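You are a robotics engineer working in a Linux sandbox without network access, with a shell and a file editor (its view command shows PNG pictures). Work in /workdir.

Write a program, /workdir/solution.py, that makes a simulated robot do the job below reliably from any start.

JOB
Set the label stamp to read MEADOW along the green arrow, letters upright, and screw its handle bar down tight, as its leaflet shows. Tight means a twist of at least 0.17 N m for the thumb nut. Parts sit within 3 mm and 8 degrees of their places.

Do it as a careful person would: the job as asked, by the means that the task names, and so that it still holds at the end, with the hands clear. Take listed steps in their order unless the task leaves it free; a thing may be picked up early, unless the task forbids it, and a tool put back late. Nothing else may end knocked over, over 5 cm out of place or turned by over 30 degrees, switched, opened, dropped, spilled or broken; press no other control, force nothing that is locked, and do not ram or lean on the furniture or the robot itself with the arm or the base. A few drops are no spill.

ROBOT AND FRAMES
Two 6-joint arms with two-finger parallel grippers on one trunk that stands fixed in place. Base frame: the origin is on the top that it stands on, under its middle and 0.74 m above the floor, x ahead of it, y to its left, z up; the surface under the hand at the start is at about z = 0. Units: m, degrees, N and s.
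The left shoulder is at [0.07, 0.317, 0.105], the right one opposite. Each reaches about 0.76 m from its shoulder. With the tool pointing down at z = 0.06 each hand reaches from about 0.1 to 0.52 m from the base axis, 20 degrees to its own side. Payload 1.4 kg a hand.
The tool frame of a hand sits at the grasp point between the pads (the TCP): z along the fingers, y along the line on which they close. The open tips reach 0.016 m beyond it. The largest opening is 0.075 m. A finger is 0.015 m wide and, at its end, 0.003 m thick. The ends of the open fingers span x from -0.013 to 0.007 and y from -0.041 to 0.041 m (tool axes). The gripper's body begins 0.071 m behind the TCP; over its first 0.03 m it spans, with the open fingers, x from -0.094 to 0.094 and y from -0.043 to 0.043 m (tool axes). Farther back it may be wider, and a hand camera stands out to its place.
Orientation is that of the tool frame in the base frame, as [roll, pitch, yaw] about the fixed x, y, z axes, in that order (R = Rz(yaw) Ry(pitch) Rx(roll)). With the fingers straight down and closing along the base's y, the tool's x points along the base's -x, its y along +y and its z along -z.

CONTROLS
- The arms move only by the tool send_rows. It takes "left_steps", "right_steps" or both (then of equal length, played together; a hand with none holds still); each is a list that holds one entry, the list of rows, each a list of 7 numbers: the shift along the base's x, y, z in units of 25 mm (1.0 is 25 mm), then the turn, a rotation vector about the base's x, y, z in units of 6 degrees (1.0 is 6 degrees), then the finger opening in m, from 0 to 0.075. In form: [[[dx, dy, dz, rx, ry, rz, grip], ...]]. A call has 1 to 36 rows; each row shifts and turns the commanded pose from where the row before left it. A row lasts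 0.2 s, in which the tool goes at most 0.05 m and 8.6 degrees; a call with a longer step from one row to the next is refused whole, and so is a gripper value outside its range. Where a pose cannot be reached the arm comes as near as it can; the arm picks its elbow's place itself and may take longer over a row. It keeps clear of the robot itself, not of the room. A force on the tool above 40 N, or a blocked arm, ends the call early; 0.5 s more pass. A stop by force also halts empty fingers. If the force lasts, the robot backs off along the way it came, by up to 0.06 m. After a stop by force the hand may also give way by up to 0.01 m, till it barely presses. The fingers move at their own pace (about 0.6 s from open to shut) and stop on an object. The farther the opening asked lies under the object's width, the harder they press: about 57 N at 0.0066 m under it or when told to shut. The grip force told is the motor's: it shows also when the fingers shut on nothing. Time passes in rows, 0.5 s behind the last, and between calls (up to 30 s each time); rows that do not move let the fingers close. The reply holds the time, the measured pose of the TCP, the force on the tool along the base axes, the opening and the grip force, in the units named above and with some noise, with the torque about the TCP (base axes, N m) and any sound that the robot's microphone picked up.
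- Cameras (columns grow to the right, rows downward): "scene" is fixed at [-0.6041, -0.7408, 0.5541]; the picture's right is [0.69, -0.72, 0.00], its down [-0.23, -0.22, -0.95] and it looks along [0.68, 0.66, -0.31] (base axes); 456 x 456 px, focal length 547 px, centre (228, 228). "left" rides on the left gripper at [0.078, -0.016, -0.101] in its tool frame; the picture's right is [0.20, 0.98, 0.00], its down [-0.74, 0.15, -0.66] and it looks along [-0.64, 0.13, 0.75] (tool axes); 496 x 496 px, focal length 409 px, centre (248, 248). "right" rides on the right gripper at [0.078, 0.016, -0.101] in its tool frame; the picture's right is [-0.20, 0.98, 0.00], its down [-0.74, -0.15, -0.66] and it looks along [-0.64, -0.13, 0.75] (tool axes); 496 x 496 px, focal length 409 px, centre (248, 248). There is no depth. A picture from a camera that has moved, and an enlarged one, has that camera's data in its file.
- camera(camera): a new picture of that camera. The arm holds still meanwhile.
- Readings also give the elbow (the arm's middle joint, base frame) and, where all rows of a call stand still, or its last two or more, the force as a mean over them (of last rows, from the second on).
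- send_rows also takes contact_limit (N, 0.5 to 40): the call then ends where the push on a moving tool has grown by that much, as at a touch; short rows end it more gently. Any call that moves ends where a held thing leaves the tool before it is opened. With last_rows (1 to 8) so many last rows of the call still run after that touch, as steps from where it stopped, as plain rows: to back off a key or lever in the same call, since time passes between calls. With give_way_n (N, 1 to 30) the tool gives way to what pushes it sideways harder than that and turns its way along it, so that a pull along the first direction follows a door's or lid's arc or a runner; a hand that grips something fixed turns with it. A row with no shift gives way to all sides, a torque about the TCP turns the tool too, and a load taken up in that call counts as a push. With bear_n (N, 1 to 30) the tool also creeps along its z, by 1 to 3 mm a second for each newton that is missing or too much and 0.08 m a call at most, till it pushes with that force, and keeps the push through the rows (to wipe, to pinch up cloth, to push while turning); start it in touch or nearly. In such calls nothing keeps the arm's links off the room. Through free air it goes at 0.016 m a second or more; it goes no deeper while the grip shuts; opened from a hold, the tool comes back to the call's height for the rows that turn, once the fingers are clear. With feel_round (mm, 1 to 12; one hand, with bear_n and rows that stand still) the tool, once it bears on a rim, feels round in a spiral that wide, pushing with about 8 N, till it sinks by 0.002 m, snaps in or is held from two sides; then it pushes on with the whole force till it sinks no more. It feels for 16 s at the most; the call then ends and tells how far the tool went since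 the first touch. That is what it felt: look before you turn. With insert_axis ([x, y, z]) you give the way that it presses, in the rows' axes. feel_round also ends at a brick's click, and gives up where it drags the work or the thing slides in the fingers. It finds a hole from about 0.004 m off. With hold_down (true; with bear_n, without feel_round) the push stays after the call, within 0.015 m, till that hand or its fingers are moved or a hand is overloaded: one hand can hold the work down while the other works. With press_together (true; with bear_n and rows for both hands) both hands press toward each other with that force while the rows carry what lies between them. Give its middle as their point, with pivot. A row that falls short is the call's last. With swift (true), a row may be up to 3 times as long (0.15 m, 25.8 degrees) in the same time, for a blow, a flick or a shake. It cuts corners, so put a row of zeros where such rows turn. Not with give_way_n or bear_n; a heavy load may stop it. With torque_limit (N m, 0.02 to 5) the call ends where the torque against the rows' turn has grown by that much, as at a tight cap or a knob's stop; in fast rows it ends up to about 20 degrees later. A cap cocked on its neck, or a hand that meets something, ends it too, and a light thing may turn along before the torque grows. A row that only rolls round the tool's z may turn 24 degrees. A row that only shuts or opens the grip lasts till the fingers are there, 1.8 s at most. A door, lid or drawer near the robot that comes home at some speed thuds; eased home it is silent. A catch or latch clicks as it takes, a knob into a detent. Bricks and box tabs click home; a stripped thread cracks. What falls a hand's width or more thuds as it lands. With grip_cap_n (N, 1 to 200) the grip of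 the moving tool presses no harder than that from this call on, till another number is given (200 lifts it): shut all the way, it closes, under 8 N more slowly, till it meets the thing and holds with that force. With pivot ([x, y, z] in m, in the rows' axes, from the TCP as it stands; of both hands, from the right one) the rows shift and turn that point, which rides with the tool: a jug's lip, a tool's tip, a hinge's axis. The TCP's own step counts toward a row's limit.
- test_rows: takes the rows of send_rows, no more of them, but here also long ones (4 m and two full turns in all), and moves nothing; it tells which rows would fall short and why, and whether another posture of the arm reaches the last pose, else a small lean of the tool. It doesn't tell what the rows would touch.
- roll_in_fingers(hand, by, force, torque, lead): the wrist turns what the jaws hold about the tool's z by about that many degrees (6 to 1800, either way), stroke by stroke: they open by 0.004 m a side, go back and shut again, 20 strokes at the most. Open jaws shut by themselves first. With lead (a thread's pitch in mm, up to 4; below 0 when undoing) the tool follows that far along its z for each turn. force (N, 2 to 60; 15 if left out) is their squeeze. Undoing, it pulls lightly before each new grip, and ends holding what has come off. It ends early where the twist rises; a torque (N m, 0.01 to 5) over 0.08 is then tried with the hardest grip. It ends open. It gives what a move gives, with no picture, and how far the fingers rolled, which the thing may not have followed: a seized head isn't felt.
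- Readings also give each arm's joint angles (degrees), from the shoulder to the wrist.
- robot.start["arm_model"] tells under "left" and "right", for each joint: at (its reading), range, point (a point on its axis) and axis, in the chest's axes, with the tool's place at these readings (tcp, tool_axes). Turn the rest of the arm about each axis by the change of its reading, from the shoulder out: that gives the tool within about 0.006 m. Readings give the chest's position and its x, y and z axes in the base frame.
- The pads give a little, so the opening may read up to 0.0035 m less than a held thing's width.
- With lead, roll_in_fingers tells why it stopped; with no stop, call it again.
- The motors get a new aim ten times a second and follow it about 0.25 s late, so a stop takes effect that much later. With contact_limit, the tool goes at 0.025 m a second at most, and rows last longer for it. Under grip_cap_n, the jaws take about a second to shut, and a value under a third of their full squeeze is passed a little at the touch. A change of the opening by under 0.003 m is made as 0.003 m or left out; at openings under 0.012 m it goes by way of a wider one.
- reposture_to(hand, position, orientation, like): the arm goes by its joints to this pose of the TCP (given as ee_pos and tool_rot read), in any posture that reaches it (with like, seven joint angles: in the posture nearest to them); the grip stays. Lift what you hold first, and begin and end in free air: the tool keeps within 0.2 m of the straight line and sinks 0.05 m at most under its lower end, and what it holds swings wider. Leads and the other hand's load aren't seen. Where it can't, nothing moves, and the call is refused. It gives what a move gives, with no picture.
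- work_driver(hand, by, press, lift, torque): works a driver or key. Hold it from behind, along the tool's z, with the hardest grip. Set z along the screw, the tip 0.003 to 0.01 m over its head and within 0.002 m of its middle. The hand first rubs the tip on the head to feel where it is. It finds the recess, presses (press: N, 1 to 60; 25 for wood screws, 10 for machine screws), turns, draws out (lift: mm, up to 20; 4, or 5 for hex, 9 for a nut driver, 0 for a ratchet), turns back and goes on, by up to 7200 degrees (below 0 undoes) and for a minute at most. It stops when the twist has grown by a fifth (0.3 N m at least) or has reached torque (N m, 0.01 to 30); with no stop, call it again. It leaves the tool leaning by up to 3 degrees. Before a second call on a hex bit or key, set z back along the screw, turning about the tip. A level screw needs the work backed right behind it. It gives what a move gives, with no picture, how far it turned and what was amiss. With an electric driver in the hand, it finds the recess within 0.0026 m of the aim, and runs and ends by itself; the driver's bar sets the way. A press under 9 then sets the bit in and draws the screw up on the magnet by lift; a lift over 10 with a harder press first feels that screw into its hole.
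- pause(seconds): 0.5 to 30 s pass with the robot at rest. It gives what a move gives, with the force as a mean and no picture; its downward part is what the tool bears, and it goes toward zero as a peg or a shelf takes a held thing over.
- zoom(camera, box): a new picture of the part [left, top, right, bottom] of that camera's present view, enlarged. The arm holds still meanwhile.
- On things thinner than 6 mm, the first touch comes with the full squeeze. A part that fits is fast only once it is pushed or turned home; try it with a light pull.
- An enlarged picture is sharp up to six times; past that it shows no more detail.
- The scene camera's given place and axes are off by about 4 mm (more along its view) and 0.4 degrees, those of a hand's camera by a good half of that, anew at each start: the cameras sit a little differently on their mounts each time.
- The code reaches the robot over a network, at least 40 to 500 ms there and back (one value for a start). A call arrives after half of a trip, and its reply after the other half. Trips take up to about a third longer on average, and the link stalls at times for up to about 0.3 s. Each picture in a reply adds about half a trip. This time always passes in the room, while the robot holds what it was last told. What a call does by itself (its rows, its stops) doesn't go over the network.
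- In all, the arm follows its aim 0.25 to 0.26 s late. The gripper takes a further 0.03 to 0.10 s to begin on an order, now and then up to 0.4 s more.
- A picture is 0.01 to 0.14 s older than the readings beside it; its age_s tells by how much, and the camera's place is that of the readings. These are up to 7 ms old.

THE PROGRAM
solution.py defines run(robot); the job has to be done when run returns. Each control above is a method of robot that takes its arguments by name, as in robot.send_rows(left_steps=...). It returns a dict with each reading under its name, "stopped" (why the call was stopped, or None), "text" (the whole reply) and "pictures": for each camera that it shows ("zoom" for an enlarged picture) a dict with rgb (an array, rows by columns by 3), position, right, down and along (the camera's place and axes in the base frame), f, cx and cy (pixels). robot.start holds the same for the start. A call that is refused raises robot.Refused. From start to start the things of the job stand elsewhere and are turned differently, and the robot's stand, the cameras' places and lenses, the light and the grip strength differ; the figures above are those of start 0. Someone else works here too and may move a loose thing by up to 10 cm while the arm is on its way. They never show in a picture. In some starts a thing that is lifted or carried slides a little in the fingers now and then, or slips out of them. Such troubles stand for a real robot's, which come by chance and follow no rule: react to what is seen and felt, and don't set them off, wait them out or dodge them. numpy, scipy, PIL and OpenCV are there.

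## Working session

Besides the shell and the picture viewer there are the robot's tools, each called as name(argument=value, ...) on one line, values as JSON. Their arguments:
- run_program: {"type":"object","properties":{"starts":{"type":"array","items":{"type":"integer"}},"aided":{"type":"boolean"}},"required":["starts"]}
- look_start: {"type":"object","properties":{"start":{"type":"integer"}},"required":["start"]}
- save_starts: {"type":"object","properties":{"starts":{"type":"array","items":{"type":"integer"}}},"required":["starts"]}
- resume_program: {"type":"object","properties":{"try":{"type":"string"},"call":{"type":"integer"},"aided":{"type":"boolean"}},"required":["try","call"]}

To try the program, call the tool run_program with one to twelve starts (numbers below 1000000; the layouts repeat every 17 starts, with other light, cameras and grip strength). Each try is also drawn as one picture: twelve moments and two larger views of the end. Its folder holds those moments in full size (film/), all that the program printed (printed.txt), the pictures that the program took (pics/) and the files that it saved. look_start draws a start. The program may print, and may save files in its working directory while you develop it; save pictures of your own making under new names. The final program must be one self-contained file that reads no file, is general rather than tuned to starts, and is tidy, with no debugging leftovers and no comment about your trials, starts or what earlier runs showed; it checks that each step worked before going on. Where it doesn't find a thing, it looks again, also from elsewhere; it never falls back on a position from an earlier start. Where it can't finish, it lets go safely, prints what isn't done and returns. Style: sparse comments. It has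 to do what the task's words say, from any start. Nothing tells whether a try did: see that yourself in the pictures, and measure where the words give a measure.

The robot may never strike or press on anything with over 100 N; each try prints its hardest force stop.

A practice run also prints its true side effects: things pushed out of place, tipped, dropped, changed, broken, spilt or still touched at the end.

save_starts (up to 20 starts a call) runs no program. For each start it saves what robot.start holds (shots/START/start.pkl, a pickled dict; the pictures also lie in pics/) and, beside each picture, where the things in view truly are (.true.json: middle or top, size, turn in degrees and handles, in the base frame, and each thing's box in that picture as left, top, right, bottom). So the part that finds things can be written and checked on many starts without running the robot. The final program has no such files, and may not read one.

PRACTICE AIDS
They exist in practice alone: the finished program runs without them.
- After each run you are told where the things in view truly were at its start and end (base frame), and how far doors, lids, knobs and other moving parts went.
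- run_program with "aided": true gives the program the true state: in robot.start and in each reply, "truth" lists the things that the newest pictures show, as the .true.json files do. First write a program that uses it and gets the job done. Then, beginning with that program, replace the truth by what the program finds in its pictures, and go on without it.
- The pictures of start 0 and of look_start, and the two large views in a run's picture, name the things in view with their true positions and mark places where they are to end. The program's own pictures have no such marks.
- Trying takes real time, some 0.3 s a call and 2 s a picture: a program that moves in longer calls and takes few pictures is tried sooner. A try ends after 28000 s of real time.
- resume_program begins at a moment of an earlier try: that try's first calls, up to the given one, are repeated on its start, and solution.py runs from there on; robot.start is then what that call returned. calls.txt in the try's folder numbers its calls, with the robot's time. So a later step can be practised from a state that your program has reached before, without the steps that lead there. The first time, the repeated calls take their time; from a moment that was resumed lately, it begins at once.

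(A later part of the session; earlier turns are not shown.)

```bash
cd /workdir; cat src/4_plan.py; cat src/5_world.py
```

```text
# ---------------------------------------------------------------- grasps and room

class Grasps:
    """Tool poses in a part's frame, each with the part's width there and whether it can be set in place so."""

    def __init__(self, poses, width, final=True, cost=0.0, force=30):
        self.poses, self.force = np.array(poses), force
        self.width, self.final, self.cost = (np.broadcast_to(v, len(poses)) for v in (width, final, cost))


def tool_pose(heading, lean, point, depth=0.0, aside=0.0):
    """The jaws close along a level axis, about which the tool leans; the fingertips reach `depth` past the point."""
    R = rz(heading) @ ry(-lean) @ DOWN
    return pose(R, point + R @ (np.array([aside, 0, depth]) - TIP))


def options(*ranges):
    return np.array(np.meshgrid(*ranges)).reshape(len(ranges), -1)


def block_grasps():
    heading, lean, aside = choices = options(range(0, 360, 90), range(-180, 180, 10), (0, 3 * MM))
    across = heading % 180 == 0
    final = across & (abs(lean - 10) <= 20) & ((aside > 0) == ((heading == 180) & (lean < 20)))
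    poses = [tool_pose(h, a, 25.5 * MM * EZ, 2 * MM, s) for h, a, s in choices.T]
    return Grasps(poses, np.where(across, 24 * MM, 20 * MM), final, 200 * aside)


def bar_grasps():
    heading, lean = choices = options(range(0, 360, 15), range(-130, 131, 10))
    askew = abs(heading % 180 - 90)
    poses = [tool_pose(h, a, 48 * MM * EZ, 9 * MM) for h, a in choices.T]
    return Grasps(poses, 29.6 * MM, (askew <= 30) & (abs(lean - 15) <= 15), askew / 12, 45)


def nut_grasps():
    _, lean = choices = options(range(0, 360, 15), range(-180, 180, 10))
    poses = [tool_pose(h, a, 9 * MM * EZ, (5 - 2.5 * abs(np.sin(a * DEG))) * MM) for h, a in choices.T]
    return Grasps(poses, 24.6 * MM, abs(lean - 5) <= 5)


GRASPS = {"block": block_grasps(), "bar": bar_grasps(), "nut": nut_grasps()}
PLAY = 0.018


class Ground:
    """Heights of all that stands on the table, grown sideways by a few margins, and the way past the table's rim."""
    CELL, CORNER, SIZE = 0.002, np.array([-0.3, -0.9]), np.array([650, 900])

    def __init__(self, bodies, rim):
        height, outside = np.zeros(self.SIZE, np.float32), np.ones(self.SIZE, np.uint8)
        for P in sorted(bodies, key=lambda P: P[:, 2].max()):
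            self.paint(height, P, float(P[:, 2].max()))
        self.grown = {m: cv2.dilate(height, cv2.getStructuringElement(cv2.MORPH_ELLIPSE, (m + 1, m + 1)))
                      for m in (2, 6, 10, 20)}
        self.paint(outside, rim, 0)
        self.outside = cv2.distanceTransform(outside, cv2.DIST_L2, 3) * self.CELL

    def paint(self, grid, P, value):
        outline = cv2.convexHull(np.int32((P[:, 1::-1] - self.CORNER[::-1]) / self.CELL * 16))
        cv2.fillConvexPoly(grid, outline, value, shift=4)

    def under(self, T, points, grid):
        P = np.float32(points) @ np.float32(T[..., :3, :3]).swapaxes(-1, -2) + np.float32(T[..., None, :3, 3])
        cell = np.clip(np.int32((P[..., :2] - np.float32(self.CORNER)) / self.CELL + 0.5), 0, self.SIZE - 1)
        return P[..., 2], grid[cell[..., 0], cell[..., 1]]

    def room(self, T, points, margin):
        """For each pose in T, the least height of the points over the grown ground."""
        return np.subtract(*self.under(T, points, self.grown[margin])).min(-1)

    def overhang(self, T, points):
        """How far the points reach past the table as far as it was seen; a wall may stand there."""
        return self.under(T, points, self.outside)[1].max(-1)

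    def hand_cost(self, T, opening, camera):
        fingers, body = gripper_points(opening, camera)
        overhang = self.overhang(T, body)
        fits = (self.room(T, fingers, 2) > 1 * MM) & (self.room(T, body, 6) > 4 * MM) & (overhang < 0.07)
        cost = 3.0 * (self.room(T, fingers, 6) < 1 * MM) + 4.0 * (self.room(T, body, 10) < 8 * MM)
        return np.where(fits, cost + 1.5 * (self.room(T, body, 20) < 15 * MM) + 1000 * overhang, np.inf)


def grasp_costs(arms, grasps, poses, ground, lift, slant=0.2):
    """What each grasp costs with the part at each pose: an array by pose, arm and grasp; inf where it is impossible."""
    up = poses[:, 2, :3] @ grasps.poses[:, :3, 1:3].transpose(2, 1, 0)
    i, k = np.nonzero((np.abs(up[0]) < slant) & (up[1] < -0.5))
    T = poses[i] @ grasps.poses[k]
    awkward = (np.arccos(np.clip(-T[:, 2, 2], -1, 1)) / DEG / 18) ** 2 + (T[:, 2, 1] / 0.15) ** 2 + grasps.cost[k]
    costs = np.full((len(poses), len(arms), len(grasps.poses)), np.inf)
    for a, arm in enumerate(arms):
        q = arm.joints(T)
        margin = np.minimum(arm.chain.margin(q), arm.chain.margin(arm.joints(shift(z=lift) @ T)))
        for width in np.unique(grasps.width):
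            ok = np.flatnonzero((margin > 2.5) & (grasps.width[k] == width))
            for part in np.array_split(ok, len(ok) // 2000 + 1):
                cost = ground.hand_cost(T[part], width + PLAY, arm.mount[:3, 3]) + awkward[part]
                costs[i[part], a, k[part]] = cost + 4 / margin[part] + np.maximum(q[part, 1] - 55, 0) / 15
    return costs


# ---------------------------------------------------------------- looking and moving among the things

class Bench:
    TUCKED = np.array([0, -25, 25, -5, 0, 0.0])

    def __init__(self, robot):
        self.robot, self.belief = robot, Belief()
        self.arms = [Arm(robot, hand, self.belief) for hand in ("left", "right")]
        self.active = self.arms[1]
        self.frame = Thing(self.belief, "stamp frame", "frame", frame_shape())
        self.holder = Thing(self.belief, "letter holder", "holder", holder_shape())
        self.leaflet = Thing(self.belief, "leaflet", "leaflet", leaflet_shape())
        self.blocks = [Thing(self.belief, "letter " + c, "block", block_shape(c), HUES[c]) for c in WORD]
        self.bar = Thing(self.belief, "handle bar", "bar", bar_shape())
        self.nuts = [Thing(self.belief, f"thumb nut {i}", "nut", nut_shape(), HUES["brass"]) for i in (1, 2)]
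        self.parts = [*self.blocks, self.bar, *self.nuts]
        self.things = [self.frame, self.holder, self.leaflet, *self.parts]
        self.rim = np.vstack([ring(0.27, 0) + arm.chain.base for arm in self.arms])

    def standing(self, *but):
        return [t for t in self.things if t.known and t not in but and all(t is not arm.load for arm in self.arms)]

    def ground(self, *but):
        bodies = [carry(t.pose, solid.points) for t in self.standing(*but) for solid in t.shape.solids]
        rim = np.vstack([self.rim, *bodies])
        bodies += [ring(r, z) * MM for r, z in ((47, 45), (36, 85), (20, 600))]
        bodies += [ring(38, 400) * MM + arm.chain.base for arm in self.arms]
        return Ground(bodies, rim)

    def screen(self, arm, views, thing, centre=None):
        """Tells the views what may hide the thing."""
        camera, tool = inv(arm.camera()), inv(arm.mount)
        blockers = [(solid, tool, 1.5 * MM) for solid in gripper_solids(arm.width)]
        if arm.load and arm.load is not thing:
            blockers += [(solid, tool @ arm.hold, 1.5 * MM) for solid in arm.load.shape.solids]
        for other in self.standing(thing, self.leaflet) if centre is not None else ():
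            if norm(other.centre - centre) < other.radius + thing.radius + 0.06:
                blockers += [(solid, camera @ other.pose, 0.7 * MM) for solid in other.shape.solids
                             if solid.outside(carry(inv(other.pose), centre)) or thing.radius > 0.05]
        for view in views:
            view.blockers = blockers

    def close_up(self, arm, view, P, radius):
        """An enlarged picture of a ball round the point P in the camera."""
        half = np.clip(view.f * radius / P[2], 42, view.size.min() / 2)
        u, v = np.clip(view.project(P), half, view.size - half)
        return arm.see([int(u - half), int(v - half), int(u + half), int(v + half)])

    def sight(self, arm, thing, views, drift=0.0):
        """Finds the thing near where it is thought to be, and learns from it. It may have shifted by `drift`."""
        self.screen(arm, views, thing, thing.centre)
        X, H = self.belief.expect(arm, thing)
        loose = H[:, thing.part] * drift * np.array([1, 1, 0, 0, 0, 0.5 / thing.radius])
        spread = H @ self.belief.P @ H.T * 4 + loose @ loose.T + np.diag([0.5 * MM] * 3 + [0.3 * DEG] * 3) ** 2
        upright, middle = X[:3, :3] @ thing.pose[2, :3], carry(X, thing.middle)
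        reach = 3 + 1.5 * np.sqrt(np.linalg.eigvalsh(spread[:3, :3])[-1]) * views[0].f / max(middle[2], 0.05)
        doubt, step = min(np.sqrt(spread[3:, 3:].trace()) / DEG, 30), 0.1 / thing.radius
        turns = np.arange(-(doubt // step), doubt // step + 1) * step * DEG
        starts = slide(views[0], thing.shape, [about(middle, rot(upright * a)) @ X for a in turns], reach)
        fits = [Fit(views, thing.shape, Y, X, spread) for Y in [X] + [Y for _, Y in starts[:2]]]
        fit = max(fits, key=lambda fit: fit.share)
        if fit.share < 0.68 or fit.count < 30:
            return False
        return self.learn(arm, thing, fit, 25 if drift else 60) or (drift > 0 and self.adopt(arm, thing, fit))

    def learn(self, arm, thing, fit, limit):
        """Takes the fit into the belief unless it is too far from what was expected."""
        noise = np.linalg.inv(fit.info + np.diag([1 / 0.05] * 3 + [1.0] * 3) ** 2)
        seen = nudge(fit.X, noise @ fit.pull)
        if self.belief.surprise(arm, thing, seen, noise) > limit:
            return False
        self.belief.update(arm, thing, seen, noise)
        arm.tuned = True
        return True

    def adopt(self, arm, thing, fit):
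        """Gives the thing a new place: flat on the table if the fit allows, else on or against something."""
        X, last = arm.camera() @ fit.X, thing.centre if thing.known else thing.last
        thing.put(thing.flat(X), 0.03, 20)
        if self.learn(arm, thing, fit, 25):
            return True
        thing.put(X, 0.02, 10, 0.02, 10)
        propped = self.ground(thing, self.leaflet).room(X, thing.points, 20)
        if thing in self.parts and arm.tuned and carry(X, thing.points)[:, 2].min() > -6 * MM and propped < 6 * MM:
            return self.learn(arm, thing, fit, 25)
        thing.lose(last)
        return False

    def check_hold(self, arm):
        """Measures how the load sits in the fingers, and gives the pictures."""
        thing, views = arm.load, [arm.see()]
        self.check_grip(arm)
        X = inv(arm.mount) @ arm.hold
        if thing.kind != "bar":
            views.append(self.close_up(arm, views[0], carry(X, thing.middle), thing.radius + 0.016))
        self.screen(arm, views, thing)
        across, spread = arm.hold[1, :3], np.zeros((6, 6))
        spread[:3, :3] = (5 * MM) ** 2 * (np.eye(3) - 0.97 * np.outer(across, across))
        spread[3:, 3:] = (3 * DEG) ** 2 * (np.eye(3) + 8 * np.outer(across, across))
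        fits = [Fit(views[-1:], thing.shape, X, X, spread, (9, 6, 4, 3, 2, 2))]
        if fits[0].share < 0.85:
            swings = [inv(arm.mount) @ about(TIP / 2, ry(a) @ rz(b)) @ arm.hold
                      for a in range(-40, 41, 5) for b in ((0, -4, 4, -8, 8) if thing.kind == "bar" else (0,))]
            starts = slide(views[-1], thing.shape, swings, 0.1 * views[-1].f)
            fits += [Fit(views[-1:], thing.shape, Y, Y, spread, (14, 9, 6, 4, 3, 2, 2)) for _, Y in starts[:5]]
        fit = max(fits, key=lambda fit: fit.share)
        if fit.share < 0.62:
            raise Setback(f"cannot see how the {thing.name} is held")
        arm.hold = arm.mount @ fit.X
        return views

    def check_grip(self, arm):
        if arm.load and arm.width < 0.008:
            thing, arm.load = arm.load, None
            thing.lose(carry(arm.tool() @ arm.hold, thing.middle))
            raise Setback(f"the {thing.name} slipped out")

    def swept(self, arm):
        points = list(gripper_points(arm.width if arm.load else max(arm.width, arm.opening), arm.mount[:3, 3]))
        if arm.load:
            points.append(carry(arm.hold, arm.load.bulk))
        return np.vstack(points)

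    def travel(self, arm, T, pace=0.04):
        """Goes up, across and down to the tool pose T; with the arm drawn in on the way if need be."""
        ground, points, here = self.ground(), self.swept(arm), arm.tool()
        if arm.chain.margin(arm.joints(T)) < -1:
            raise Setback(f"the {arm.hand} arm cannot reach")
        ways = []
        for level in (0.095, 0.13, 0.17):
            up, down = (arm.rise(A, max(level - carry(A, points)[:, 2].min(), 0.001)) for A in (here, T))
            for tuck in (None, (0, -2, -5, 0), self.TUCKED[1:5], (-15, -5, -5, 0)):
                stops = [up[-1], *([np.r_[q[0], tuck, q[5]] for q in (up[-1], down[-1])] if tuck is not None else ()), down[-1]]
                across = np.vstack([np.linspace(a, b, int(np.abs(b - a).max() / 2) + 2) for a, b in zip(stops, stops[1:])])
                poses = np.array([arm.tool(q) for q in across])
                room = np.minimum(ground.room(poses, points, 20), ground.room(poses, points, 2) - 0.01)
                overhang = ground.overhang(poses, points)
                fault = (max(min(0.008, room[0] - 0.002, room[-1] - 0.002) - room.min(), 0)
                         + max(overhang.max() - overhang[[0, -1]].max() - 0.003, 0)
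                         + max(0.085 - min(carry(A, points)[:, 2].min() for A in poses), 0))
                ways.append((fault, [*up, *across, *down[::-1], arm.joints(T)]))
                if not fault:
                    return arm.follow(ways[-1][1], pace)
        fault, way = min(ways, key=lambda way: way[0])
        if fault > 0.012:
            raise Setback(f"no free way for the {arm.hand} arm")
        return arm.follow(way, pace / 2)

    def park(self, arm):
        q = self.TUCKED + [50 * arm.side, 0, 0, 0, 0, 0]
        if np.abs(arm.q - q).max() > 5:
            self.travel(arm, arm.tool(q))

    def use(self, arm):
        self.active = arm
        for other in self.arms:
            if other is not arm:
                self.park(other)
```

```bash
cd /workdir; cat src/6_find.py; cat src/7_job.py
```

```text
# ---------------------------------------------------------------- searching the table

CELL = 0.004
TABLE = np.stack(np.meshgrid(np.arange(-0.1, 0.9, CELL), np.arange(-0.8, 0.8, CELL), [0.0], indexing="ij"), -1)[:, :, 0]
PLACES = TABLE[::5, ::5].reshape(-1, 3) + 0.015 * EZ
LOOKOUTS = np.array([[base, shoulder, elbow, -5, yaw, roll] for base in range(-90, 91, 15)
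                     for shoulder, elbow in ((-25, 25), (-12, 10), (0, -2), (20, -28), (35, -45))
                     for yaw, roll in ((0, 0), (-10, 55), (10, -55), (-8, 105), (8, -105))], float)

# Large things from above: rectangles in mm, painted in turn with how much table, wood and light grey speak for them.
PATTERNS = {
    "frame": [((-135, 135, -57, 57), (0.3, 0, 0)), ((-112, 112, -34, 34), (-1, 0, -1)),
              ((-100, 100, -22, 22), (-1, 0, 1)), ((-64, 64, -8, 8), (-1, 0, -0.5))],
    "holder": [((-100, 100, -80, 80), (0, -1, 0)), ((-78, 78, -58, 58), (-1, 1, 0))],
    "bar": [((-122, 122, -36, 36), (0, -0.5, 0)), ((-100, 100, -14, 14), (-0.5, 1, 0))],
    "leaflet": [((-250, 250, -30, 0), (1, 0, 0)), ((-250, 250, 0, 50), (2, 0, 0)), ((-210, 210, 0, 50), (-1.5, 0, 0.5))],
}


class Snapshot:
    """A wide picture sorted by colour. A hue is a complex number, 0 for grey, judged against the table's."""

    def __init__(self, view, mask):
        r, g, b = np.moveaxis(np.log(view.img + 6), 2, 0)
        self.view, self.mask, self.hue, light = view, mask, 0.87 * (r - b) + 1j * (g - (r + b) / 2), (r + g + b) / 3
        table = (np.abs(self.hue.imag - 0.23) < 0.13) & (np.abs(self.hue.real) < 0.4) & (mask > 0)
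        if table.mean() > 0.05:
            self.hue += HUES["table"] - np.median(self.hue.real[table]) - 1j * np.median(self.hue.imag[table])
            light -= np.median(light[table])
        else:
            light -= np.median(light)
        wood = (np.abs(np.angle(self.hue / HUES["wood"] + 1e-9)) < 0.5) & (np.abs(np.abs(self.hue) - 0.38) < 0.22)
        grey = (np.abs(self.hue) < 0.1) * np.clip(light / 0.5 + 0.5, -1, 1)
        self.classes = np.float32(np.dstack([np.abs(self.hue - HUES["table"]) < 0.08, wood, grey, mask]) * mask[..., None])

    def from_above(self, camera, height, steepest=0.33):
        """The shares of table, wood, light grey and of all that is seen, on the level plane at this height."""
        P = carry(inv(camera), TABLE + height * EZ)
        uv = self.view.project(P)
        seen = (P[..., 2] > 0.02) & self.view.inside(uv) & (camera[2, 3] - height > steepest * norm(P))
        return self.view.sample(np.clip(uv, -1, 1e4), self.classes) * seen[..., None]

    def blobs(self, camera, hue):
        """Points in the camera where a patch of this hue has about the size of a small part."""
        share = self.hue / hue
        like = (np.abs(share) > 0.55) & (np.abs(np.angle(share)) < (0.24 if hue.real > 0 else 0.45))
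        like = cv2.morphologyEx(np.uint8(like) * self.mask, cv2.MORPH_CLOSE, np.ones((7, 7)))
        _, _, stats, centres = cv2.connectedComponentsWithStats(like)
        for i in np.argsort(-stats[1:, 4]) + 1:
            ray = self.view.ray(centres[i])
            P = ray * (camera[2, 3] - 0.02) / max(-camera[2, :3] @ ray, 0.01)
            if norm(P) < 0.56 and 130 < stats[i, 4] * (P[2] / self.view.f / MM) ** 2 < 2000:
                yield P


def match(top, pattern, step, turns=180):
    """The best few places of a pattern in a view from above, as (score, pose)."""
    half = int(np.hypot(*np.abs(pattern[0][0])[1:3]) * MM / CELL) + 8
    padded = np.pad(np.float32(top[..., :3]), ((half, half), (half, half), (0, 0)))
    scores = []
    for yaw in range(0, turns, step):
        kernel = np.zeros((2 * half + 1, 2 * half + 1, 3), np.float32)
        for box, weights in pattern:
            outline = (rect(*box, 0) @ rz(yaw).T)[:, 1::-1] * (1 - 2 / np.abs(rect(*box, 0)).max()) * MM / CELL + half
            cv2.fillConvexPoly(kernel, np.int32(outline * 16), weights, shift=4)
        full = np.maximum(kernel[..., :2].max(2), np.abs(kernel[..., 2])).sum()
        scores.append(cv2.matchTemplate(padded, kernel, cv2.TM_CCORR) / full)
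    best, yaw = np.max(scores, 0), np.argmax(scores, 0) * step
    for _ in range(3):
        at = np.unravel_index(best.argmax(), best.shape)
        yield best[at], pose(rz(yaw[at]), TABLE[at])
        best[norm(TABLE - TABLE[at]) < 0.06] = 0


class Finder(Bench):
    LOOSE = np.diag([0.02] * 3 + [12 * DEG] * 3) ** 2

    def __init__(self, robot):
        super().__init__(robot)
        self.album, self.chart, self.blind = [], np.zeros((*TABLE.shape[:2], 4)), True
        view = View(robot.start["pictures"]["scene"])
        self.widen_rim(Snapshot(view, np.ones(view.rgb.shape[:2], np.uint8)).from_above(view.told, 0, 0.2))

    def widen_rim(self, top):
        table = cv2.morphologyEx(np.uint8(top[..., 0] > 0.5), cv2.MORPH_OPEN, np.ones((7, 7)))
        points = np.vstack([self.rim, TABLE[table > 0]])
        self.rim = points[ConvexHull(points[:, :2]).vertices]

    def open_part(self, arm, view, things=()):
        """The pixels that neither the gripper nor one of these things covers."""
        mask = np.ones(view.rgb.shape[:2], np.uint8)
        bodies = [carry(inv(arm.mount), solid.points) for solid in gripper_solids(arm.width)]
        bodies += [carry(inv(arm.camera()) @ t.pose, solid.points) for t in things for solid in t.shape.solids]
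        for P in bodies:
            if P[:, 2].min() > 0.005:
                cv2.fillConvexPoly(mask, cv2.convexHull(np.int32(view.project(P))), 0)
        return cv2.erode(mask, np.ones((9, 9)))

    def coverage(self, camera, view, mask):
        """How well a small part would show at each place."""
        P = carry(inv(camera), PLACES)
        uv, distance = view.project(P), norm(P)
        u, v = np.int32(np.clip(uv, 0, view.size - 1)).T
        steep = np.clip((camera[2, 3] / distance - 0.42) / 0.2, 0, 1)
        return mask[v, u] * view.inside(uv, 25) * steep * np.clip((0.56 - distance) / 0.15, 0, 1)

    def go_and_look(self, weight, used):
        """Takes the arm and posture that show most of the weighted places."""
        ground, choices = self.ground(), []
        for arm in self.arms:
            mask = cv2.erode(self.open_part(arm, arm.view), np.ones((31, 31)))
            poses, points = np.array([arm.tool(q) for q in LOOKOUTS]), self.swept(arm)
            free = (ground.room(poses, points, 20) > 0.03) & (ground.overhang(poses, points) == 0)
            for i in np.flatnonzero(free & (LOOKOUTS[:, 1] <= (0 if self.blind else 90))):
                way = np.abs(LOOKOUTS[i] - arm.q) @ [1, 1, 1, 0, 0, 0.4] + 150 * (arm is not self.active)
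                gain = weight @ self.coverage(poses[i] @ arm.mount, arm.view, mask) / (200 + way)
                choices.append((gain * ((arm, i) not in used), arm, i))
        _, arm, i = max(choices, key=lambda choice: choice[0])
        used.add((arm, i))
        self.use(arm)
        arm.opening = arm.WIDE
        self.travel(arm, arm.tool(LOOKOUTS[i]))
        return arm

    def identify(self, arm, thing, views, groups, reach):
        """Tries groups of poses in turn and gives the first fit that is good in spite of its look-alikes, or None."""
        def best(starts, reaches):
            return max((Fit(views, thing.shape, X, X, self.LOOSE, reaches) for X in starts), key=lambda fit: fit.share)

        for poses in groups:
            starts = slide(views[0], thing.shape, inv(arm.camera()) @ poses, reach)
            if starts and starts[0][0] > 0.2:
                fit = best([X for _, X in starts[:5]], (reach // 7, reach // 10, 6, 4, 3, 2, 2))
                if fit.share > 0.45:
                    fit = best([fit.X @ twin for twin in TWINS[thing.kind]], (reach // 8, 6, 4, 3, 2, 2))
                if fit.share > 0.78 and fit.count > 0.45 * len(views) * self.full_count(thing, fit):
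                    return fit
        return None

    def full_count(self, thing, fit):
        return thing.shape.visible(fit.X)[:, 9].sum()

    def spot_small(self, arm, shot, thing, zooms):
        camera = arm.camera()
        for P in shot.blobs(camera, thing.hue):
            centre = carry(camera, P)
            if centre[0] < -0.1 or min(norm(centre - a.chain.base) for a in self.arms) > 0.68:
                continue
            if arm.tuned and any(norm(t.centre - centre) < 0.018 for t in self.standing(thing) if t.hue):
                continue
            key = next((key for key in zooms if norm(key - P) < 0.008), tuple(P))
            zooms[key] = zooms.get(key) or self.close_up(arm, shot.view, P, 0.035)
            self.screen(arm, [zooms[key]], thing, centre)
            groups = []
            for rest in thing.rests():
                head = carry(rest, [0, 0, thing.points[:, 2].max() - 0.007])
                at = camera[:3, 3] + (centre - camera[:3, 3]) * (camera[2, 3] - head[2]) / (camera[2, 3] - centre[2])
                turns = (0,) if thing.kind == "nut" and abs(rest[2, 2]) > 0.5 else range(0, 360, 15)
                groups.append([pose(rz(a), at) @ shift(*-head) @ rest for a in turns])
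            lying = groups[1] + groups[5] if thing.kind == "nut" else sum(groups[1:], [])
            fit = self.identify(arm, thing, [zooms[key]], [groups[0], lying], 120)
            same = [t for t in self.standing() if t.hue == thing.hue]
            if fit and not any(self.recognise(arm, t, fit) for t in same) and self.adopt(arm, thing, fit):
                return

    def recognise(self, arm, thing, fit):
        """Whether the fit shows this known thing. A nut's spin cannot be seen, so it is taken over."""
        if thing.kind == "nut":
            D = inv(fit.X) @ inv(arm.camera()) @ thing.pose
            fit.spin(bearing(D[:3, 0]))
        return self.learn(arm, thing, fit, 30)

    def spot_large(self, arm, shot, thing):
        """Gives where the thing seems to lie if too little of it shows to be sure."""
        camera, lead = arm.camera(), None
        top = {"frame": PLATE_TOP, "holder": 18, "bar": BAR_THICK}[thing.kind] * MM
        for lift in (0, 0.04) if thing is self.bar and thing.last is not None else (0,):
            for score, X in match(shot.from_above(camera, top + lift), PATTERNS[thing.kind], 4):
                if score < 0.3:
                    break
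                self.screen(arm, [shot.view], thing, X[:3, 3])
                groups = [[shift(z=lift) @ X @ pose(rz(a + b)) @ rest for a in (-5, -2.5, 0, 2.5, 5) for b in (0, 180)]
                          for rest in thing.rests()[:2]]
                fit = self.identify(arm, thing, [shot.view], groups, 42)
                if fit and self.adopt(arm, thing, fit):
                    return None
                lead = X[:3, 3] if lead is None and score > 0.4 else lead
        return lead

    def update_chart(self):
        """Lays the pictures so far on the table, by what is now known of the arms, and seeks the leaflet's foot."""
        self.chart[:] = 0
        for arm, q, shot in self.album:
            if arm.tuned:
                self.chart += shot.from_above(arm.tool(q) @ arm.mount, 0)
        arm, q, shot = self.album[-1]
        if arm.tuned:
            self.widen_rim(shot.from_above(arm.camera(), 0, 0.5))
        score, X = next(match(self.chart / np.maximum(self.chart[..., 3:], 1), PATTERNS["leaflet"], 3, 360))
        if score > 0.6:
            self.leaflet.put(X, 5 * MM, 2)
        self.blind &= not self.leaflet.known and len(self.album) < 14

    def look_round(self, arm):
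        """Looks for all that is missing in a new picture. Gives how well each place showed, and leads to follow."""
        view, zooms = arm.see(), {}
        shot = Snapshot(view, self.open_part(arm, view))
        for thing in self.standing(self.leaflet, *self.blocks, *self.nuts) if arm.tuned else ():
            if view.inside(view.project(carry(inv(arm.camera()), thing.centre)), 20) and thing is not self.holder:
                self.sight(arm, thing, [view])
        for thing in (*self.blocks, *self.nuts):
            if not (thing.known and arm.tuned):
                self.spot_small(arm, shot, thing, zooms)
        leads = [self.spot_large(arm, shot, thing) for thing in (self.frame, self.holder, self.bar) if not thing.known]
        if not self.surveyed:
            self.album.append((arm, arm.q, shot))
            self.update_chart()
        mask = cv2.erode(self.open_part(arm, view, self.standing(self.leaflet)), np.ones((21, 21)))
        return self.coverage(arm.camera(), view, mask), [lead for lead in leads if lead is not None]

    def around(self, point, radius):
        return np.exp(-0.5 * (norm((PLACES - point)[:, :2]) / radius) ** 2)

    def search(self, needed, wanted=()):
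        """Looks from one place after another, first where a missing thing last was."""
        r = np.min([norm(PLACES - arm.chain.base) for arm in self.arms], axis=0)
        reachable = (r > 0.06) * np.clip((0.66 - r) / 0.1, 0, 1) * np.clip(PLACES[:, 0] / 0.1 + 0.2, 0.03, 1)
        unseen, extra, used = np.ones(len(PLACES)), np.zeros(len(PLACES)), set()
        for count in range(45):
            missing = [t for t in (*needed, *(wanted if count < 18 else ())) if not t.known]
            if not missing:
                return
            weight = sum(np.exp(-(PLACES[:, 1] / 0.6) ** 4) if t.last is None else
                         0.01 + self.around(t.last, 0.07) + 0.1 * self.around(t.last, 0.2) for t in missing) / len(missing)
            try:
                arm = self.go_and_look(reachable * weight * unseen + extra, used) if count else self.active
            except Setback:
                continue
            shown, leads = self.look_round(arm)
            unseen *= 1 - 0.85 * shown
            extra = 3 * self.around(leads[0], 0.06) if leads and not extra.any() else 0 * extra
        if not all(t.known for t in needed):
            raise Setback("cannot find the " + ", the ".join(t.name for t in needed if not t.known))

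    def survey(self):
        for arm in self.arms:
            for base in (0, -25, 25, -50):
                if arm.find_mount():
                    break
                self.travel(arm, arm.tool(self.TUCKED + [base * arm.side, 0, 0, 0, 0, 0]))
        self.search([self.frame, *self.parts], [self.holder, self.leaflet])
        self.surveyed, self.blind = True, False

    def bare(self, points):
        """Whether the table was seen bare all round these points."""
        table = cv2.blur(np.float32(self.chart[..., 0] > 0.4 * self.chart[..., 3]), (15, 15))
        return table[tuple(np.int32((points - TABLE[0, 0])[:, :2] / CELL).T)] > 0.8

# ---------------------------------------------------------------- the job

class Job(Finder):
    def spots(self, ground):
        """Free places on the table between the arms, spread out."""
        grid = np.array([shift(x, y) for x in np.arange(0.14, 0.47, 0.01) for y in np.arange(-0.3, 0.301, 0.01)])
        free = ground.room(grid, np.r_[ring(0.015, 0, n=6), ring(0.03, 0, n=10)], 6) > -1 * MM
        grid = grid[free & self.bare(grid[:, :2, 3]), :3, 3]
        spots = []
        for p in sorted(grid, key=lambda p: max(norm(p - arm.chain.base) for arm in self.arms)):
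            if all(norm(p - s) > 0.045 + 0.3 * abs(p[1]) for s in spots):
                spots.append(p)
        return spots[:24]

    def plan(self, thing, goals, lift):
        """The arm and grasp to pick the thing with, and where it goes: a goal, or a stop on the table for a new grasp."""
        grasps, ground = GRASPS[thing.kind], self.ground(thing)
        here = grasp_costs(self.arms, grasps, thing.pose[None], ground, 0.012)[0] + self.shunned.get(thing, 0)
        there = grasp_costs(self.arms, grasps, goals, self.ground(thing, *self.blocks), lift)
        there[:, :, ~grasps.final] = np.inf
        direct = here + 1.5 * there.min(0)
        stops, onward = np.zeros((0, 4, 4)), np.full((1, *here.shape), np.inf)
        if direct.min() > 9:
            rests = [thing.flat(thing.pose)]
            if thing.pose[2, 2] < 0.7:
                rests += [thing.flat(rests[0] @ pose(R)) for R in (rx(90), rx(-90), ry(90), ry(-90), rx(180))]
            rests = [shift(*-carry(X, thing.middle)[:2]) @ X for X in rests]
            turns = range(0, 360, 90 if thing.kind == "nut" and len(rests) == 1 else 30)
            stops = np.array([pose(rz(a), p) @ X for p in self.spots(ground) for a in turns for X in rests])
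            outline = np.vstack([thing.points * [u, 1, 1] for u in np.linspace(0, 1, 9)])
            stops = stops[ground.room(stops, outline, 10) > -1 * MM]
            costs = grasp_costs(self.arms, grasps, stops, ground, 0.012)
            to_go = 1.5 * there.min(0)
            for _ in range(4):
                onward = costs + 6 + (costs + to_go).min((1, 2), keepdims=True)
                to_go = np.minimum(to_go, onward.min(0))
        total = np.minimum(direct, here + onward.min(0))
        a, k = np.unravel_index(total.argmin(), total.shape)
        if np.isinf(total[a, k]):
            raise Setback(f"no grasp brings the {thing.name} to its place")
        if total[a, k] == direct[a, k]:
            return self.arms[a], k, there[:, a, k].argmin(), None
        return self.arms[a], k, None, stops[onward[:, a, k].argmin()]

    def confirm(self, arm, thing, planned):
        view = arm.see()
        if not self.sight(arm, thing, [view], 0.012):
            thing.last, thing.home = thing.centre, None
            raise Setback(f"the {thing.name} is not where it was")
        distance, angle = apart(planned, thing.pose)
        if distance > 0.012 or angle > 8:
            raise Setback(f"the {thing.name} has moved")

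    def pick(self, arm, thing, k):
        grasps, planned = GRASPS[thing.kind], thing.pose
        grasp, width = grasps.poses[k], grasps.width[k]
        self.use(arm)
        arm.opening = width + PLAY
        self.travel(arm, arm.tool(arm.rise(planned @ grasp, 0.04)[-1]))
        self.confirm(arm, thing, planned)
        T = thing.pose @ grasp
        arm.follow([*arm.rise(T, 0.025)[::-1], arm.joints(T)], 0.012)
        self.confirm(arm, thing, planned)
        arm.settle(thing.pose @ grasp, TIP / 2, 0.9 * MM)
        arm.grip(0, grip_cap_n=grasps.force)
        if not width - 0.006 < arm.width < width + 0.004:
            arm.grip(width + PLAY)
            raise Setback(f"missed the {thing.name}")
        arm.load, arm.hold, thing.seated = thing, inv(arm.tool()) @ thing.pose, False
        arm.hold[1, 3] -= carry(arm.hold, thing.middle)[1]
        arm.follow(arm.rise(arm.tool(), 0.03), 0.012)
        self.check_hold(arm)

    def release(self, arm, height=0.035):
        thing = arm.load
        thing.put(arm.tool() @ arm.hold, 3 * MM, 4, 2 * MM, 3)
        arm.load = None
        arm.grip(arm.width + 0.016)
        arm.follow(arm.rise(arm.tool(), height), 0.012)

    def set_down(self, arm, X):
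        thing = arm.load
        self.travel(arm, arm.tool(arm.rise(X @ inv(arm.hold), 0.03)[-1]))
        self.check_hold(arm)
        T = X @ inv(arm.hold)
        arm.follow([*arm.rise(T, 0.02)[::-1], *arm.line(shift(z=-3 * MM) @ T, T)], 0.006, press=True)
        self.release(arm)
        thing.put(thing.flat(thing.pose), 3 * MM, 4)
        self.confirm(arm, thing, thing.pose)

    def fetch(self, thing, places, lift):
        """Gets the thing into a hand in a grasp that reaches one of the places, given in the frame."""
        for _ in range(6):
            self.find(thing)
            arm, k, goal, stop = self.plan(thing, self.frame.pose @ places, lift)
            self.pick(arm, thing, k)
            if stop is None:
                return arm, places[goal]
            self.set_down(arm, stop)
        raise Setback(f"found no good grasp of the {thing.name}")

    def line_up(self, arm, entry, clear, within):
        """Holds the load just over its entry pose, given in the frame, so that the shoulder alone lowers it there."""
        def target():
            return self.frame.pose @ entry @ inv(arm.hold)

        self.travel(arm, arm.tool(arm.rise(target(), clear)[-1]))
        for attempt in range(5):
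            view = arm.see()
            self.check_hold(arm, view)
            if not self.sight(arm, self.frame, [view]):
                raise Setback("cannot make out the frame")
            if attempt == 0:
                arm.follow(arm.line(shift(z=5 * MM) @ target()), 0.008)
            if arm.settle(target(), arm.hold[:3, 3], within * (1 + attempt / 4), 5 * MM) and attempt:
                break
        return target()

    def push(self, arm, T, depth):
        """Lowers the load from over its entry at T by depth and presses it home; gives how far short it stays."""
        point, home = arm.hold[:3, 3], shift(z=-depth) @ T
        q = arm.q.copy()
        while arm.miss(T, point, q)[2] < min(3 * MM, depth):
            q[1] += 0.05
        path = [q, *arm.line(shift(z=-8 * MM) @ home, arm.tool(q))]
        arm.follow(path, 0.004, press=True)
        for size in (0.8, 1.5, 2.2):
            if -arm.miss(home, point, arm.q)[2] < 2 * MM:
                break
            aim, turn = arm.aim, np.linspace(0, 4 * np.pi, 17)
            arm.send([aim + size * np.array([0, 0.4, 0, np.sin(a), np.cos(a), 2 * np.sin(a / 2)]) for a in turn] + [aim])
        return -arm.miss(home, point, arm.q)[2]

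    def insert(self, thing, places, depth, clear):
        arm, place = self.fetch(thing, places, depth + 0.008)
        for attempt in range(3):
            T = self.line_up(arm, shift(z=depth) @ place, clear, 0.5 * MM)
            if self.push(arm, T, depth) < 4 * MM:
                break
            arm.follow(arm.rise(arm.tool(), 0.025), 0.008)
        self.release(arm, 0.03)
        thing.put(self.frame.pose @ place, 1 * MM, 2, 2 * MM, 2)
        thing.seated = self.sight(arm, thing, [arm.see()]) and apart(thing.pose, self.frame.pose @ place)[0] < 2 * MM

    def set_letter(self, i):
        place = shift((i - 2.5) * POCKET_PITCH * MM, 0, -SHANK * MM)
        self.insert(self.blocks[i], place[None], SHANK * MM, 0.022)

    def set_bar(self):
        places = np.array([pose(rz(a), COLLAR_TOP * MM * EZ) for a in (0, 180)])
        self.insert(self.bar, places, (STUD_TOP - COLLAR_TOP) * MM, 0.015)
```

```bash
cd /workdir; cat dev/hooks.py dev/truth.py dev/off.py dev/x3.py dev/x4.py dev/x5.py; ls dev dev/src_v1 runs; cat dev/layouts.py
```

```text
# ======== dev hooks
import pickle, time, traceback
np.set_printoptions(linewidth=200, suppress=True, precision=2)
LOG=[]; NPIC=[0]; RB=[None]
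def slim(r):
    r=dict(r); r.pop('arm_model',None)
    if r.get('pictures'): r['pictures']={k:{**p,'rgb':cv2.imencode('.png',np.asarray(p['rgb']))[1]} for k,p in r['pictures'].items()}
    return r
class Proxy:
    def __init__(s,r): s._r=r; s.start=r.start; s.Refused=r.Refused; s.n=0; s.t=0; s.truth=r.start.get('truth'); s.last=r.start; RB[0]=s
    def __getattr__(s,name):
        f=getattr(s._r,name)
        def call(**k):
            r=f(**k); s.n+=1; s.t=r.get('t',s.t); s.last=r
            if r.get('pictures'): NPIC[0]+=1; s.truth=r.get('truth')
            LOG.append(('call',s.n,name,k,slim(r)))
            if r.get('stopped'): say('STOPPED',name,r['stopped'])
            return r
        return call
def say(*a): print(f'[{RB[0].n} {RB[0].t:.0f}s]',*a)
def dump(): pickle.dump((RB[0].start,LOG),open('log.pkl','wb'))
def g6(d): return np.r_[d[:3]/MM,d[3:]/DEG]
def draw(v,items,s=2):
    im=cv2.resize(v.rgb[...,::-1],None,fx=s,fy=s,interpolation=cv2.INTER_CUBIC)
    for sh,X in items:
        rows,uv,n=v.edges(sh,X)
        if not len(rows): continue
        d,st=v.measure(rows,uv,n,2)
        for u,a,b in zip(uv,d,st):
            col=(0,255,0) if b>.3 and abs(a)<.6 else (0,255,255) if b>.3 and abs(a)<1.2 else (0,0,255)
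            cv2.circle(im,tuple(np.int32(((u+.5)*s-.5)*16)),20,col,-1,cv2.LINE_AA,4)
    return im
_fit=Fit.__init__
def _f(s,views,shape,*a,**k): s.views,s.shape=views,shape; _fit(s,views,shape,*a,**k); FITS.append(s); del FITS[:-8]
FITS=[]; Fit.__init__=_f
def snap(fit,tag): cv2.imwrite(f'd{RB[0].n:04d}_{tag}.jpg',draw(fit.views[-1],[(fit.shape,fit.X)]),[cv2.IMWRITE_JPEG_QUALITY,80])
VERB=1
def wrap_(cls,name,after=None,before=None):
    if not hasattr(cls,name): return
    f=getattr(cls,name)
    def g(s,*a,**k):
        st=before(s,*a,**k) if before else None
        r=f(s,*a,**k)
        if after: after(s,r,st,*a,**k)
        return r
    setattr(cls,name,g)
def _lb(s,arm,thing,fit,*a):
    X,H=s.belief.expect(arm,thing); return g6(gap(X,fit.X))
def _la(s,r,st,arm,thing,fit,*a):
    LOG.append(('learn',RB[0].n,arm.hand,thing.name,s.things.index(thing),arm.q.copy(),arm.slack.copy(),fit.X,getattr(fit,'info',None),fit.share,r,arm.mount,thing.pose if thing.known else None,arm.width))
    say('see',arm.hand[0],thing.name,'ok' if r else 'FAIL',f'{fit.share:.2f} n{fit.count:.0f}',st.round(1)); snap(fit,thing.name.replace(' ','')+('' if r else '_FAIL'))
wrap_(Bench,'learn',_la,_lb)
def _ha(s,r,st,arm,*a):
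    f=[f for f in FITS if np.allclose(arm.mount@f.X,arm.hold)][-1]
    LOG.append(('hold',RB[0].n,arm.hand,arm.load.name,f.X,f.share,arm.width,arm.mount))
    D=arm.hold@inv(st); say('hold',arm.load.name,f'{f.share:.2f} w{arm.width/MM:.1f}',((carry(arm.hold,arm.load.middle)-carry(st,arm.load.middle))/MM).round(1),(unrot(D[:3,:3])/DEG).round(1)); snap(f,'hold')
wrap_(Bench,'check_hold',_ha,lambda s,arm,*a:arm.hold.copy())
wrap_(Arm,'settle',lambda s,r,st,T,p,w,above=0,**k:say('settle',RB[0].n-st[0],'moves',st[1].round(1),'->',g6(s.miss(T,p,s.q)).round(1)),lambda s,T,p,*a,**k:(RB[0].n,g6(s.miss(T,p,s.q))))
def _fa(s,r,st,path,*a,**k): LOG.append(('follow',RB[0].n,s.hand,st,np.array(path[-1]),s.q.copy(),a,k,s.lag.copy()))
wrap_(Arm,'follow',_fa,lambda s,*a,**k:s.q.copy())
wrap_(Job,'push',lambda s,r,st,arm,*a,**k:say('push short',round(r/MM,1),'calls',RB[0].n-st,RB[0].last.get(arm.hand+'_contact_force')),lambda s,*a,**k:RB[0].n)
def _pa(s,r,st,thing,*a,**k):
    arm,k,goal,stop=r; T=thing.pose@GRASPS[thing.kind].poses[k]
    say('PLAN',thing.name,arm.hand,'at',thing.centre.round(3),'up',thing.pose[2,:3].round(1),'head',round(bearing(-T[:3,0])),'lean',round(np.degrees(np.arcsin(-T[2,0]))),'goal' if stop is None else ('stop',stop[:2,3].round(2),stop[2,:3].round(1)),f'{time.time()-st:.1f}s')
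wrap_(Job,'plan',_pa,lambda *a,**k:time.time())
_sb=Setback.__init__
def _s(s,*a): _sb(s,*a); say('SETBACK',*a)
Setback.__init__=_s
def _ia(s,r,st,dq): LOG.append(('inch',RB[0].n,s.hand,st,dq,s.q-st,s.trim.copy()))
wrap_(Arm,'inch',_ia,lambda s,*a,**k:s.q.copy())
def from_truth(job,T):
    by=lambda n:[t for t in T if t['name']==n]
    P=lambda t,z=0:pose(rz(t['yaw']),[*t['centre'][:2],z])
    job.frame.put(P(by('stamp frame')[0],PLATE_TOP*MM),3*MM,1)
    job.holder.put(P(by('letter holder')[0]),3*MM,1)
    job.leaflet.put(P(by('stamp leaflet')[0])@shift(y=-.0965),3*MM,1)
    job.bar.put(P(by('handle bar')[0]),3*MM,1)
    for b,t in zip(job.blocks,by('letter block')): b.put(P(t),3*MM,1)
    for b,t in zip(job.nuts,by('thumb nut')): b.put(P(t),3*MM,1)
def calib(job):
    for arm in job.arms:
        m=arm.mount; say('mount',arm.find_mount(),g6(gap(m,arm.mount)))
    for arm in job.arms[::-1]:
        job.use(arm)
        az=bearing(job.frame.centre-arm.chain.base); d=norm((job.frame.centre-arm.chain.base)[:2])
        for da,roll,sh in ((0,0,15),(12,-45,20),(-12,45,20)):
            q=np.array([az+da,sh,-10,-15,0,roll*0.0+(-da*3)]); job.travel(arm,arm.tool(q))
            v=arm.see()
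            for t in (job.frame,*job.parts):
                uv=v.project(carry(inv(arm.camera()),t.centre))
                if v.inside(uv,30) and uv[1]<260: job.sight(arm,t,[v] if t.radius>.05 else [job.close_up(arm,v,carry(inv(arm.camera()),t.centre),.06)])
        say(arm.hand,job.belief.x[arm.part][:18])
import pickle,time,glob,sys
for f in sorted(glob.glob('/workdir/src/[0-9]_*.py')): exec(open(f).read())
exec('def draw'+open('/workdir/dev/hooks.py').read().split('def draw')[1].split('_fit=')[0])
sys.path.insert(0,'/workdir')
from mont import mont
np.set_printoptions(linewidth=220,suppress=True,precision=2)
def g6(d): return np.r_[d[:3]/MM,d[3:]/DEG]
def load(run):
    st,L=pickle.load(open(f'{run}/log.pkl','rb')); return st,L,{e[1]:e for e in L if e[0]=='call'}
def pic(call):
    p=list(call[4]['pictures'].values())[0]; return {**p,'rgb':cv2.imdecode(p['rgb'],1)}
def readq(K,r,h): return K.ik(pose(Rotation.from_euler('xyz',r[h+'_tool_rot'],degrees=True).as_matrix(),r[h+'_ee_pos']))
def plot(panels,out='p.png',cols=3,size=420):
    """panels: (title,[(x,y,style)],xlim,ylim)"""
    ims=[]; COL={'b':(200,60,0),'r':(0,0,220),'g':(0,150,0),'k':(0,0,0),'m':(200,0,200),'c':(200,180,0)}
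    for p in panels:
        t,S=p[:2]; ax=np.concatenate([np.ravel(s[0]) for s in S]); ay=np.concatenate([np.ravel(s[1]) for s in S])
        xl=p[2] if len(p)>2 and p[2] else (ax.min(),ax.max()+1e-9); yl=p[3] if len(p)>3 else (ay.min(),ay.max()+1e-9)
        im=np.full((size,size,3),255,np.uint8)
        f=lambda x,y:(int(30+(x-xl[0])/(xl[1]-xl[0])*(size-40)),int(size-20-(y-yl[0])/(yl[1]-yl[0])*(size-40)))
        for k,l in enumerate((xl,yl)):
            st=10**np.floor(np.log10((l[1]-l[0])/2.5)); st*=[1,2,5][int((l[1]-l[0])/st>9)+int((l[1]-l[0])/st>18)]
            for v in np.arange(np.ceil(l[0]/st)*st,l[1],st):
                a,b=(f(v,yl[0]),f(v,yl[1])) if k==0 else (f(xl[0],v),f(xl[1],v))
                cv2.line(im,a,b,(215,)*3); cv2.putText(im,f'{round(v,6):g}',(a[0]-8,size-5) if k==0 else (0,a[1]+4),0,.35,(0,0,0))
        for x,y,s in S:
            P=[f(a,b) for a,b in zip(x,y)]
            if '-' in s: cv2.polylines(im,[np.int32(P)],False,COL[s[0]],1,cv2.LINE_AA)
            if '.' in s:
                for q in P: cv2.circle(im,q,2,COL[s[0]],-1)
        cv2.putText(im,str(t),(35,14),0,.5,(0,0,0)); ims.append(im)
    while len(ims)%cols: ims.append(ims[0]*0+255)
    cv2.imwrite(out,np.vstack([np.hstack(ims[i:i+cols]) for i in range(0,len(ims),cols)]))
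def run(robot):
    robot=Proxy(robot); h='right'
    def nut():
        robot.camera(camera=h); return [(t['centre'],t['yaw']) for t in robot.truth if t['name']=='thumb nut' and t['centre'][1]<0]
    R=Rotation.from_euler('xyz',robot.start[h+'_tool_rot'],degrees=True).as_matrix(); z=R[:,2]; S=[0]
    def go(d,g,still=3,**o):
        n=int(abs(d)/8)+1; S[0]+=d
        r=robot.send_rows(right_steps=[[[0,0,0,*(z*d/n/6).tolist(),g]]*n+[[0,0,0,0,0,0,g]]*still],**o)
        Q=Rotation.from_euler('xyz',r[h+'_tool_rot'],degrees=True).as_matrix()
        say('cmd',S[0],'got',round(unrot(Q@R.T)@z/DEG,1),'F',r[h+'_contact_force'],'T',r[h+'_wrist_torque'],'w',r[h+'_grip_width'],r[h+'_grasp_force'],[l for l in r['text'].split('\n') if not l.startswith(('left_','right_','chest','t:','right joints'))])
        return r
    try:
        say(nut())
        go(0,.032); go(-90,.032)
        for F in (10,20,35,57):
            go(0,.032); go(0,0,grip_cap_n=F); say('GRIP',F)
            for k in range(12):
                go(2.5,0)
                if k%3==2: say(nut())
            go(-8,0); say(nut())
    except Exception: print(traceback.format_exc())
def run(robot):
    robot=Proxy(robot); job=Job(robot)
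    try:
        from_truth(job,robot.start['truth']); calib(job)
        rng=np.random.default_rng(1)
        for arm in job.arms:
            job.use(arm)
            for t in (*job.parts,job.frame):
                if t.kind in('block','nut') and (t.centre[1]>0)!=(arm.side>0): continue
                done=0
                for k in range(60):
                    big=t.radius>.05
                    off=rng.uniform(-.06,.06) if t.kind=='frame' else 0
                    h=rng.uniform(0,360)
                    p=carry(t.pose,t.middle+[off,0,0]); p[2]=0.115 if t.kind!='bar' else 0.1
                    R=rz(h)@ry(-rng.uniform(-15,20))@DOWN
                    T=pose(R,p); C=T@arm.mount; d=C[:3,2]+C[:3,1]*-.25; hit=C[:3,3]+d*(carry(t.pose,t.middle)[2]-C[2,3])/d[2]
                    T=shift(*(p-hit)[:2])@T
                    if arm.chain.margin(arm.joints(T))<5 or np.isinf(job.ground().hand_cost(T[None],.075,arm.mount[:3,3])[0]): continue
                    try: job.travel(arm,T)
                    except Setback: continue
                    v=arm.see()
                    if not job.sight(arm,t,[v],0.01): break
                    X=inv(arm.camera())@t.pose
                    for P in ([t.middle] if not big else [[-.08,0,.015],[0,0,.03 if t.kind=='bar' else 0],[.08,0,.015]]):
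                        c=carry(X,P)
                        if v.inside(v.project(c),10): job.close_up(arm,v,c,0.028 if not big else 0.045)
                    done+=1
                    if done>=(3 if t.kind=='nut' else 4): break
    except Exception: print(traceback.format_exc())
    dump()
def run(robot):
    robot=Proxy(robot); b=Job(robot)
    try:
        for arm in b.arms:
            m=arm.mount; say('mount',arm.find_mount(),g6(gap(m,arm.mount))); LOG.append(('mount',arm.hand,arm.mount))
        w=b.reachable()*np.exp(-(PLACES[:,1]/0.55)**4); used=set(); done=[]
        for k in range(14):
            arm,i=b.next_lookout(w,used); used.add((arm,i)); b.use(arm)
            b.travel(arm,arm.tool(LOOKOUTS[i])); v=arm.see(); m=b.open_part(arm,v)
            if np.abs(arm.q-LOOKOUTS[i]).max()>1.5: say(arm.hand,LOOKOUTS[i],(arm.q-LOOKOUTS[i]).round(1))
            w=w*(1-.9*b.coverage(arm.camera(),v,cv2.erode(m,np.ones((31,31)))))
            r,g,bl=np.moveaxis(np.log(v.img+6),2,0); z=.87*(r-bl)+1j*(g-(r+bl)/2)
            t=z[(abs(z.imag-.22)<.14)&(abs(z.real)<.4)&(m>0)]; z=z-np.median(t.real)-1j*np.median(t.imag)+.165j
            like=np.uint8(abs(z)>np.where(z.real>.3,.5,.33))*m
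            like=cv2.morphologyEx(like,cv2.MORPH_CLOSE,np.ones((5,5)))
            n,lab,st,cs=cv2.connectedComponentsWithStats(like); C=arm.camera()
            for s,uv in zip(st[1:],cs[1:]):
                d=v.ray(uv); dz=C[2,:3]@d
                if dz>-.3: continue
                P=d*(.02-C[2,3])/dz; p=carry(C,P)
                if 100e-6<s[4]*(P[2]/v.f)**2<1600e-6 and norm(P)<.55 and sum(norm(p-o)<.04 for o in done)<2 and any(norm(p-t['centre'])<.05 for t in robot.truth if t['name'] in('letter block','thumb nut')):
                    done.append(p); b.close_up(arm,v,P,.035)
    except Exception: print(traceback.format_exc())
    dump()
dev:
a2.py
base.py
cal.py
dbg.py
e1.py
e2.py
e3.py
e4.py
geo.py
hooks.py
k2.py
kin.py
layouts.py
off.py
old_models.py
src_v1
truth.py
v2.py
x1.py
x2.py
x3.py
x4.py
x5.py

dev/src_v1:
0_base.py
1_vision.py
2_models.py
3_arm.py
4_plan.py
5_world.py
6_find.py
7_job.py

runs:
002_start1
003_start11
004_start11
005_start12
005_start16
005_start2
005_start5
006_start2
007_start15
008_start13
009_start5
010_start2
010_start5
011_start2
012_start2
013_start1
013_start6
013_start9
014_start17
014_start20
014_start21
014_start24
014_start25
014_start29
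014_start31
014_start33
import json,pickle,glob
import numpy as np
out={}
for s in range(17):
    T=[]
    for f in ('scene','left','right'):
        for t in json.load(open(f'shots/{s}/pics/000_{f}.true.json'))['things']:
            if not any(u['name']==t['name'] and u['centre']==t['centre'] for u in T): T.append(t)
    out[s]=T; n=[t['name'] for t in T]
    print(s,[n.count(k) for k in('letter block','thumb nut','handle bar','stamp frame','letter holder','stamp leaflet')])
```

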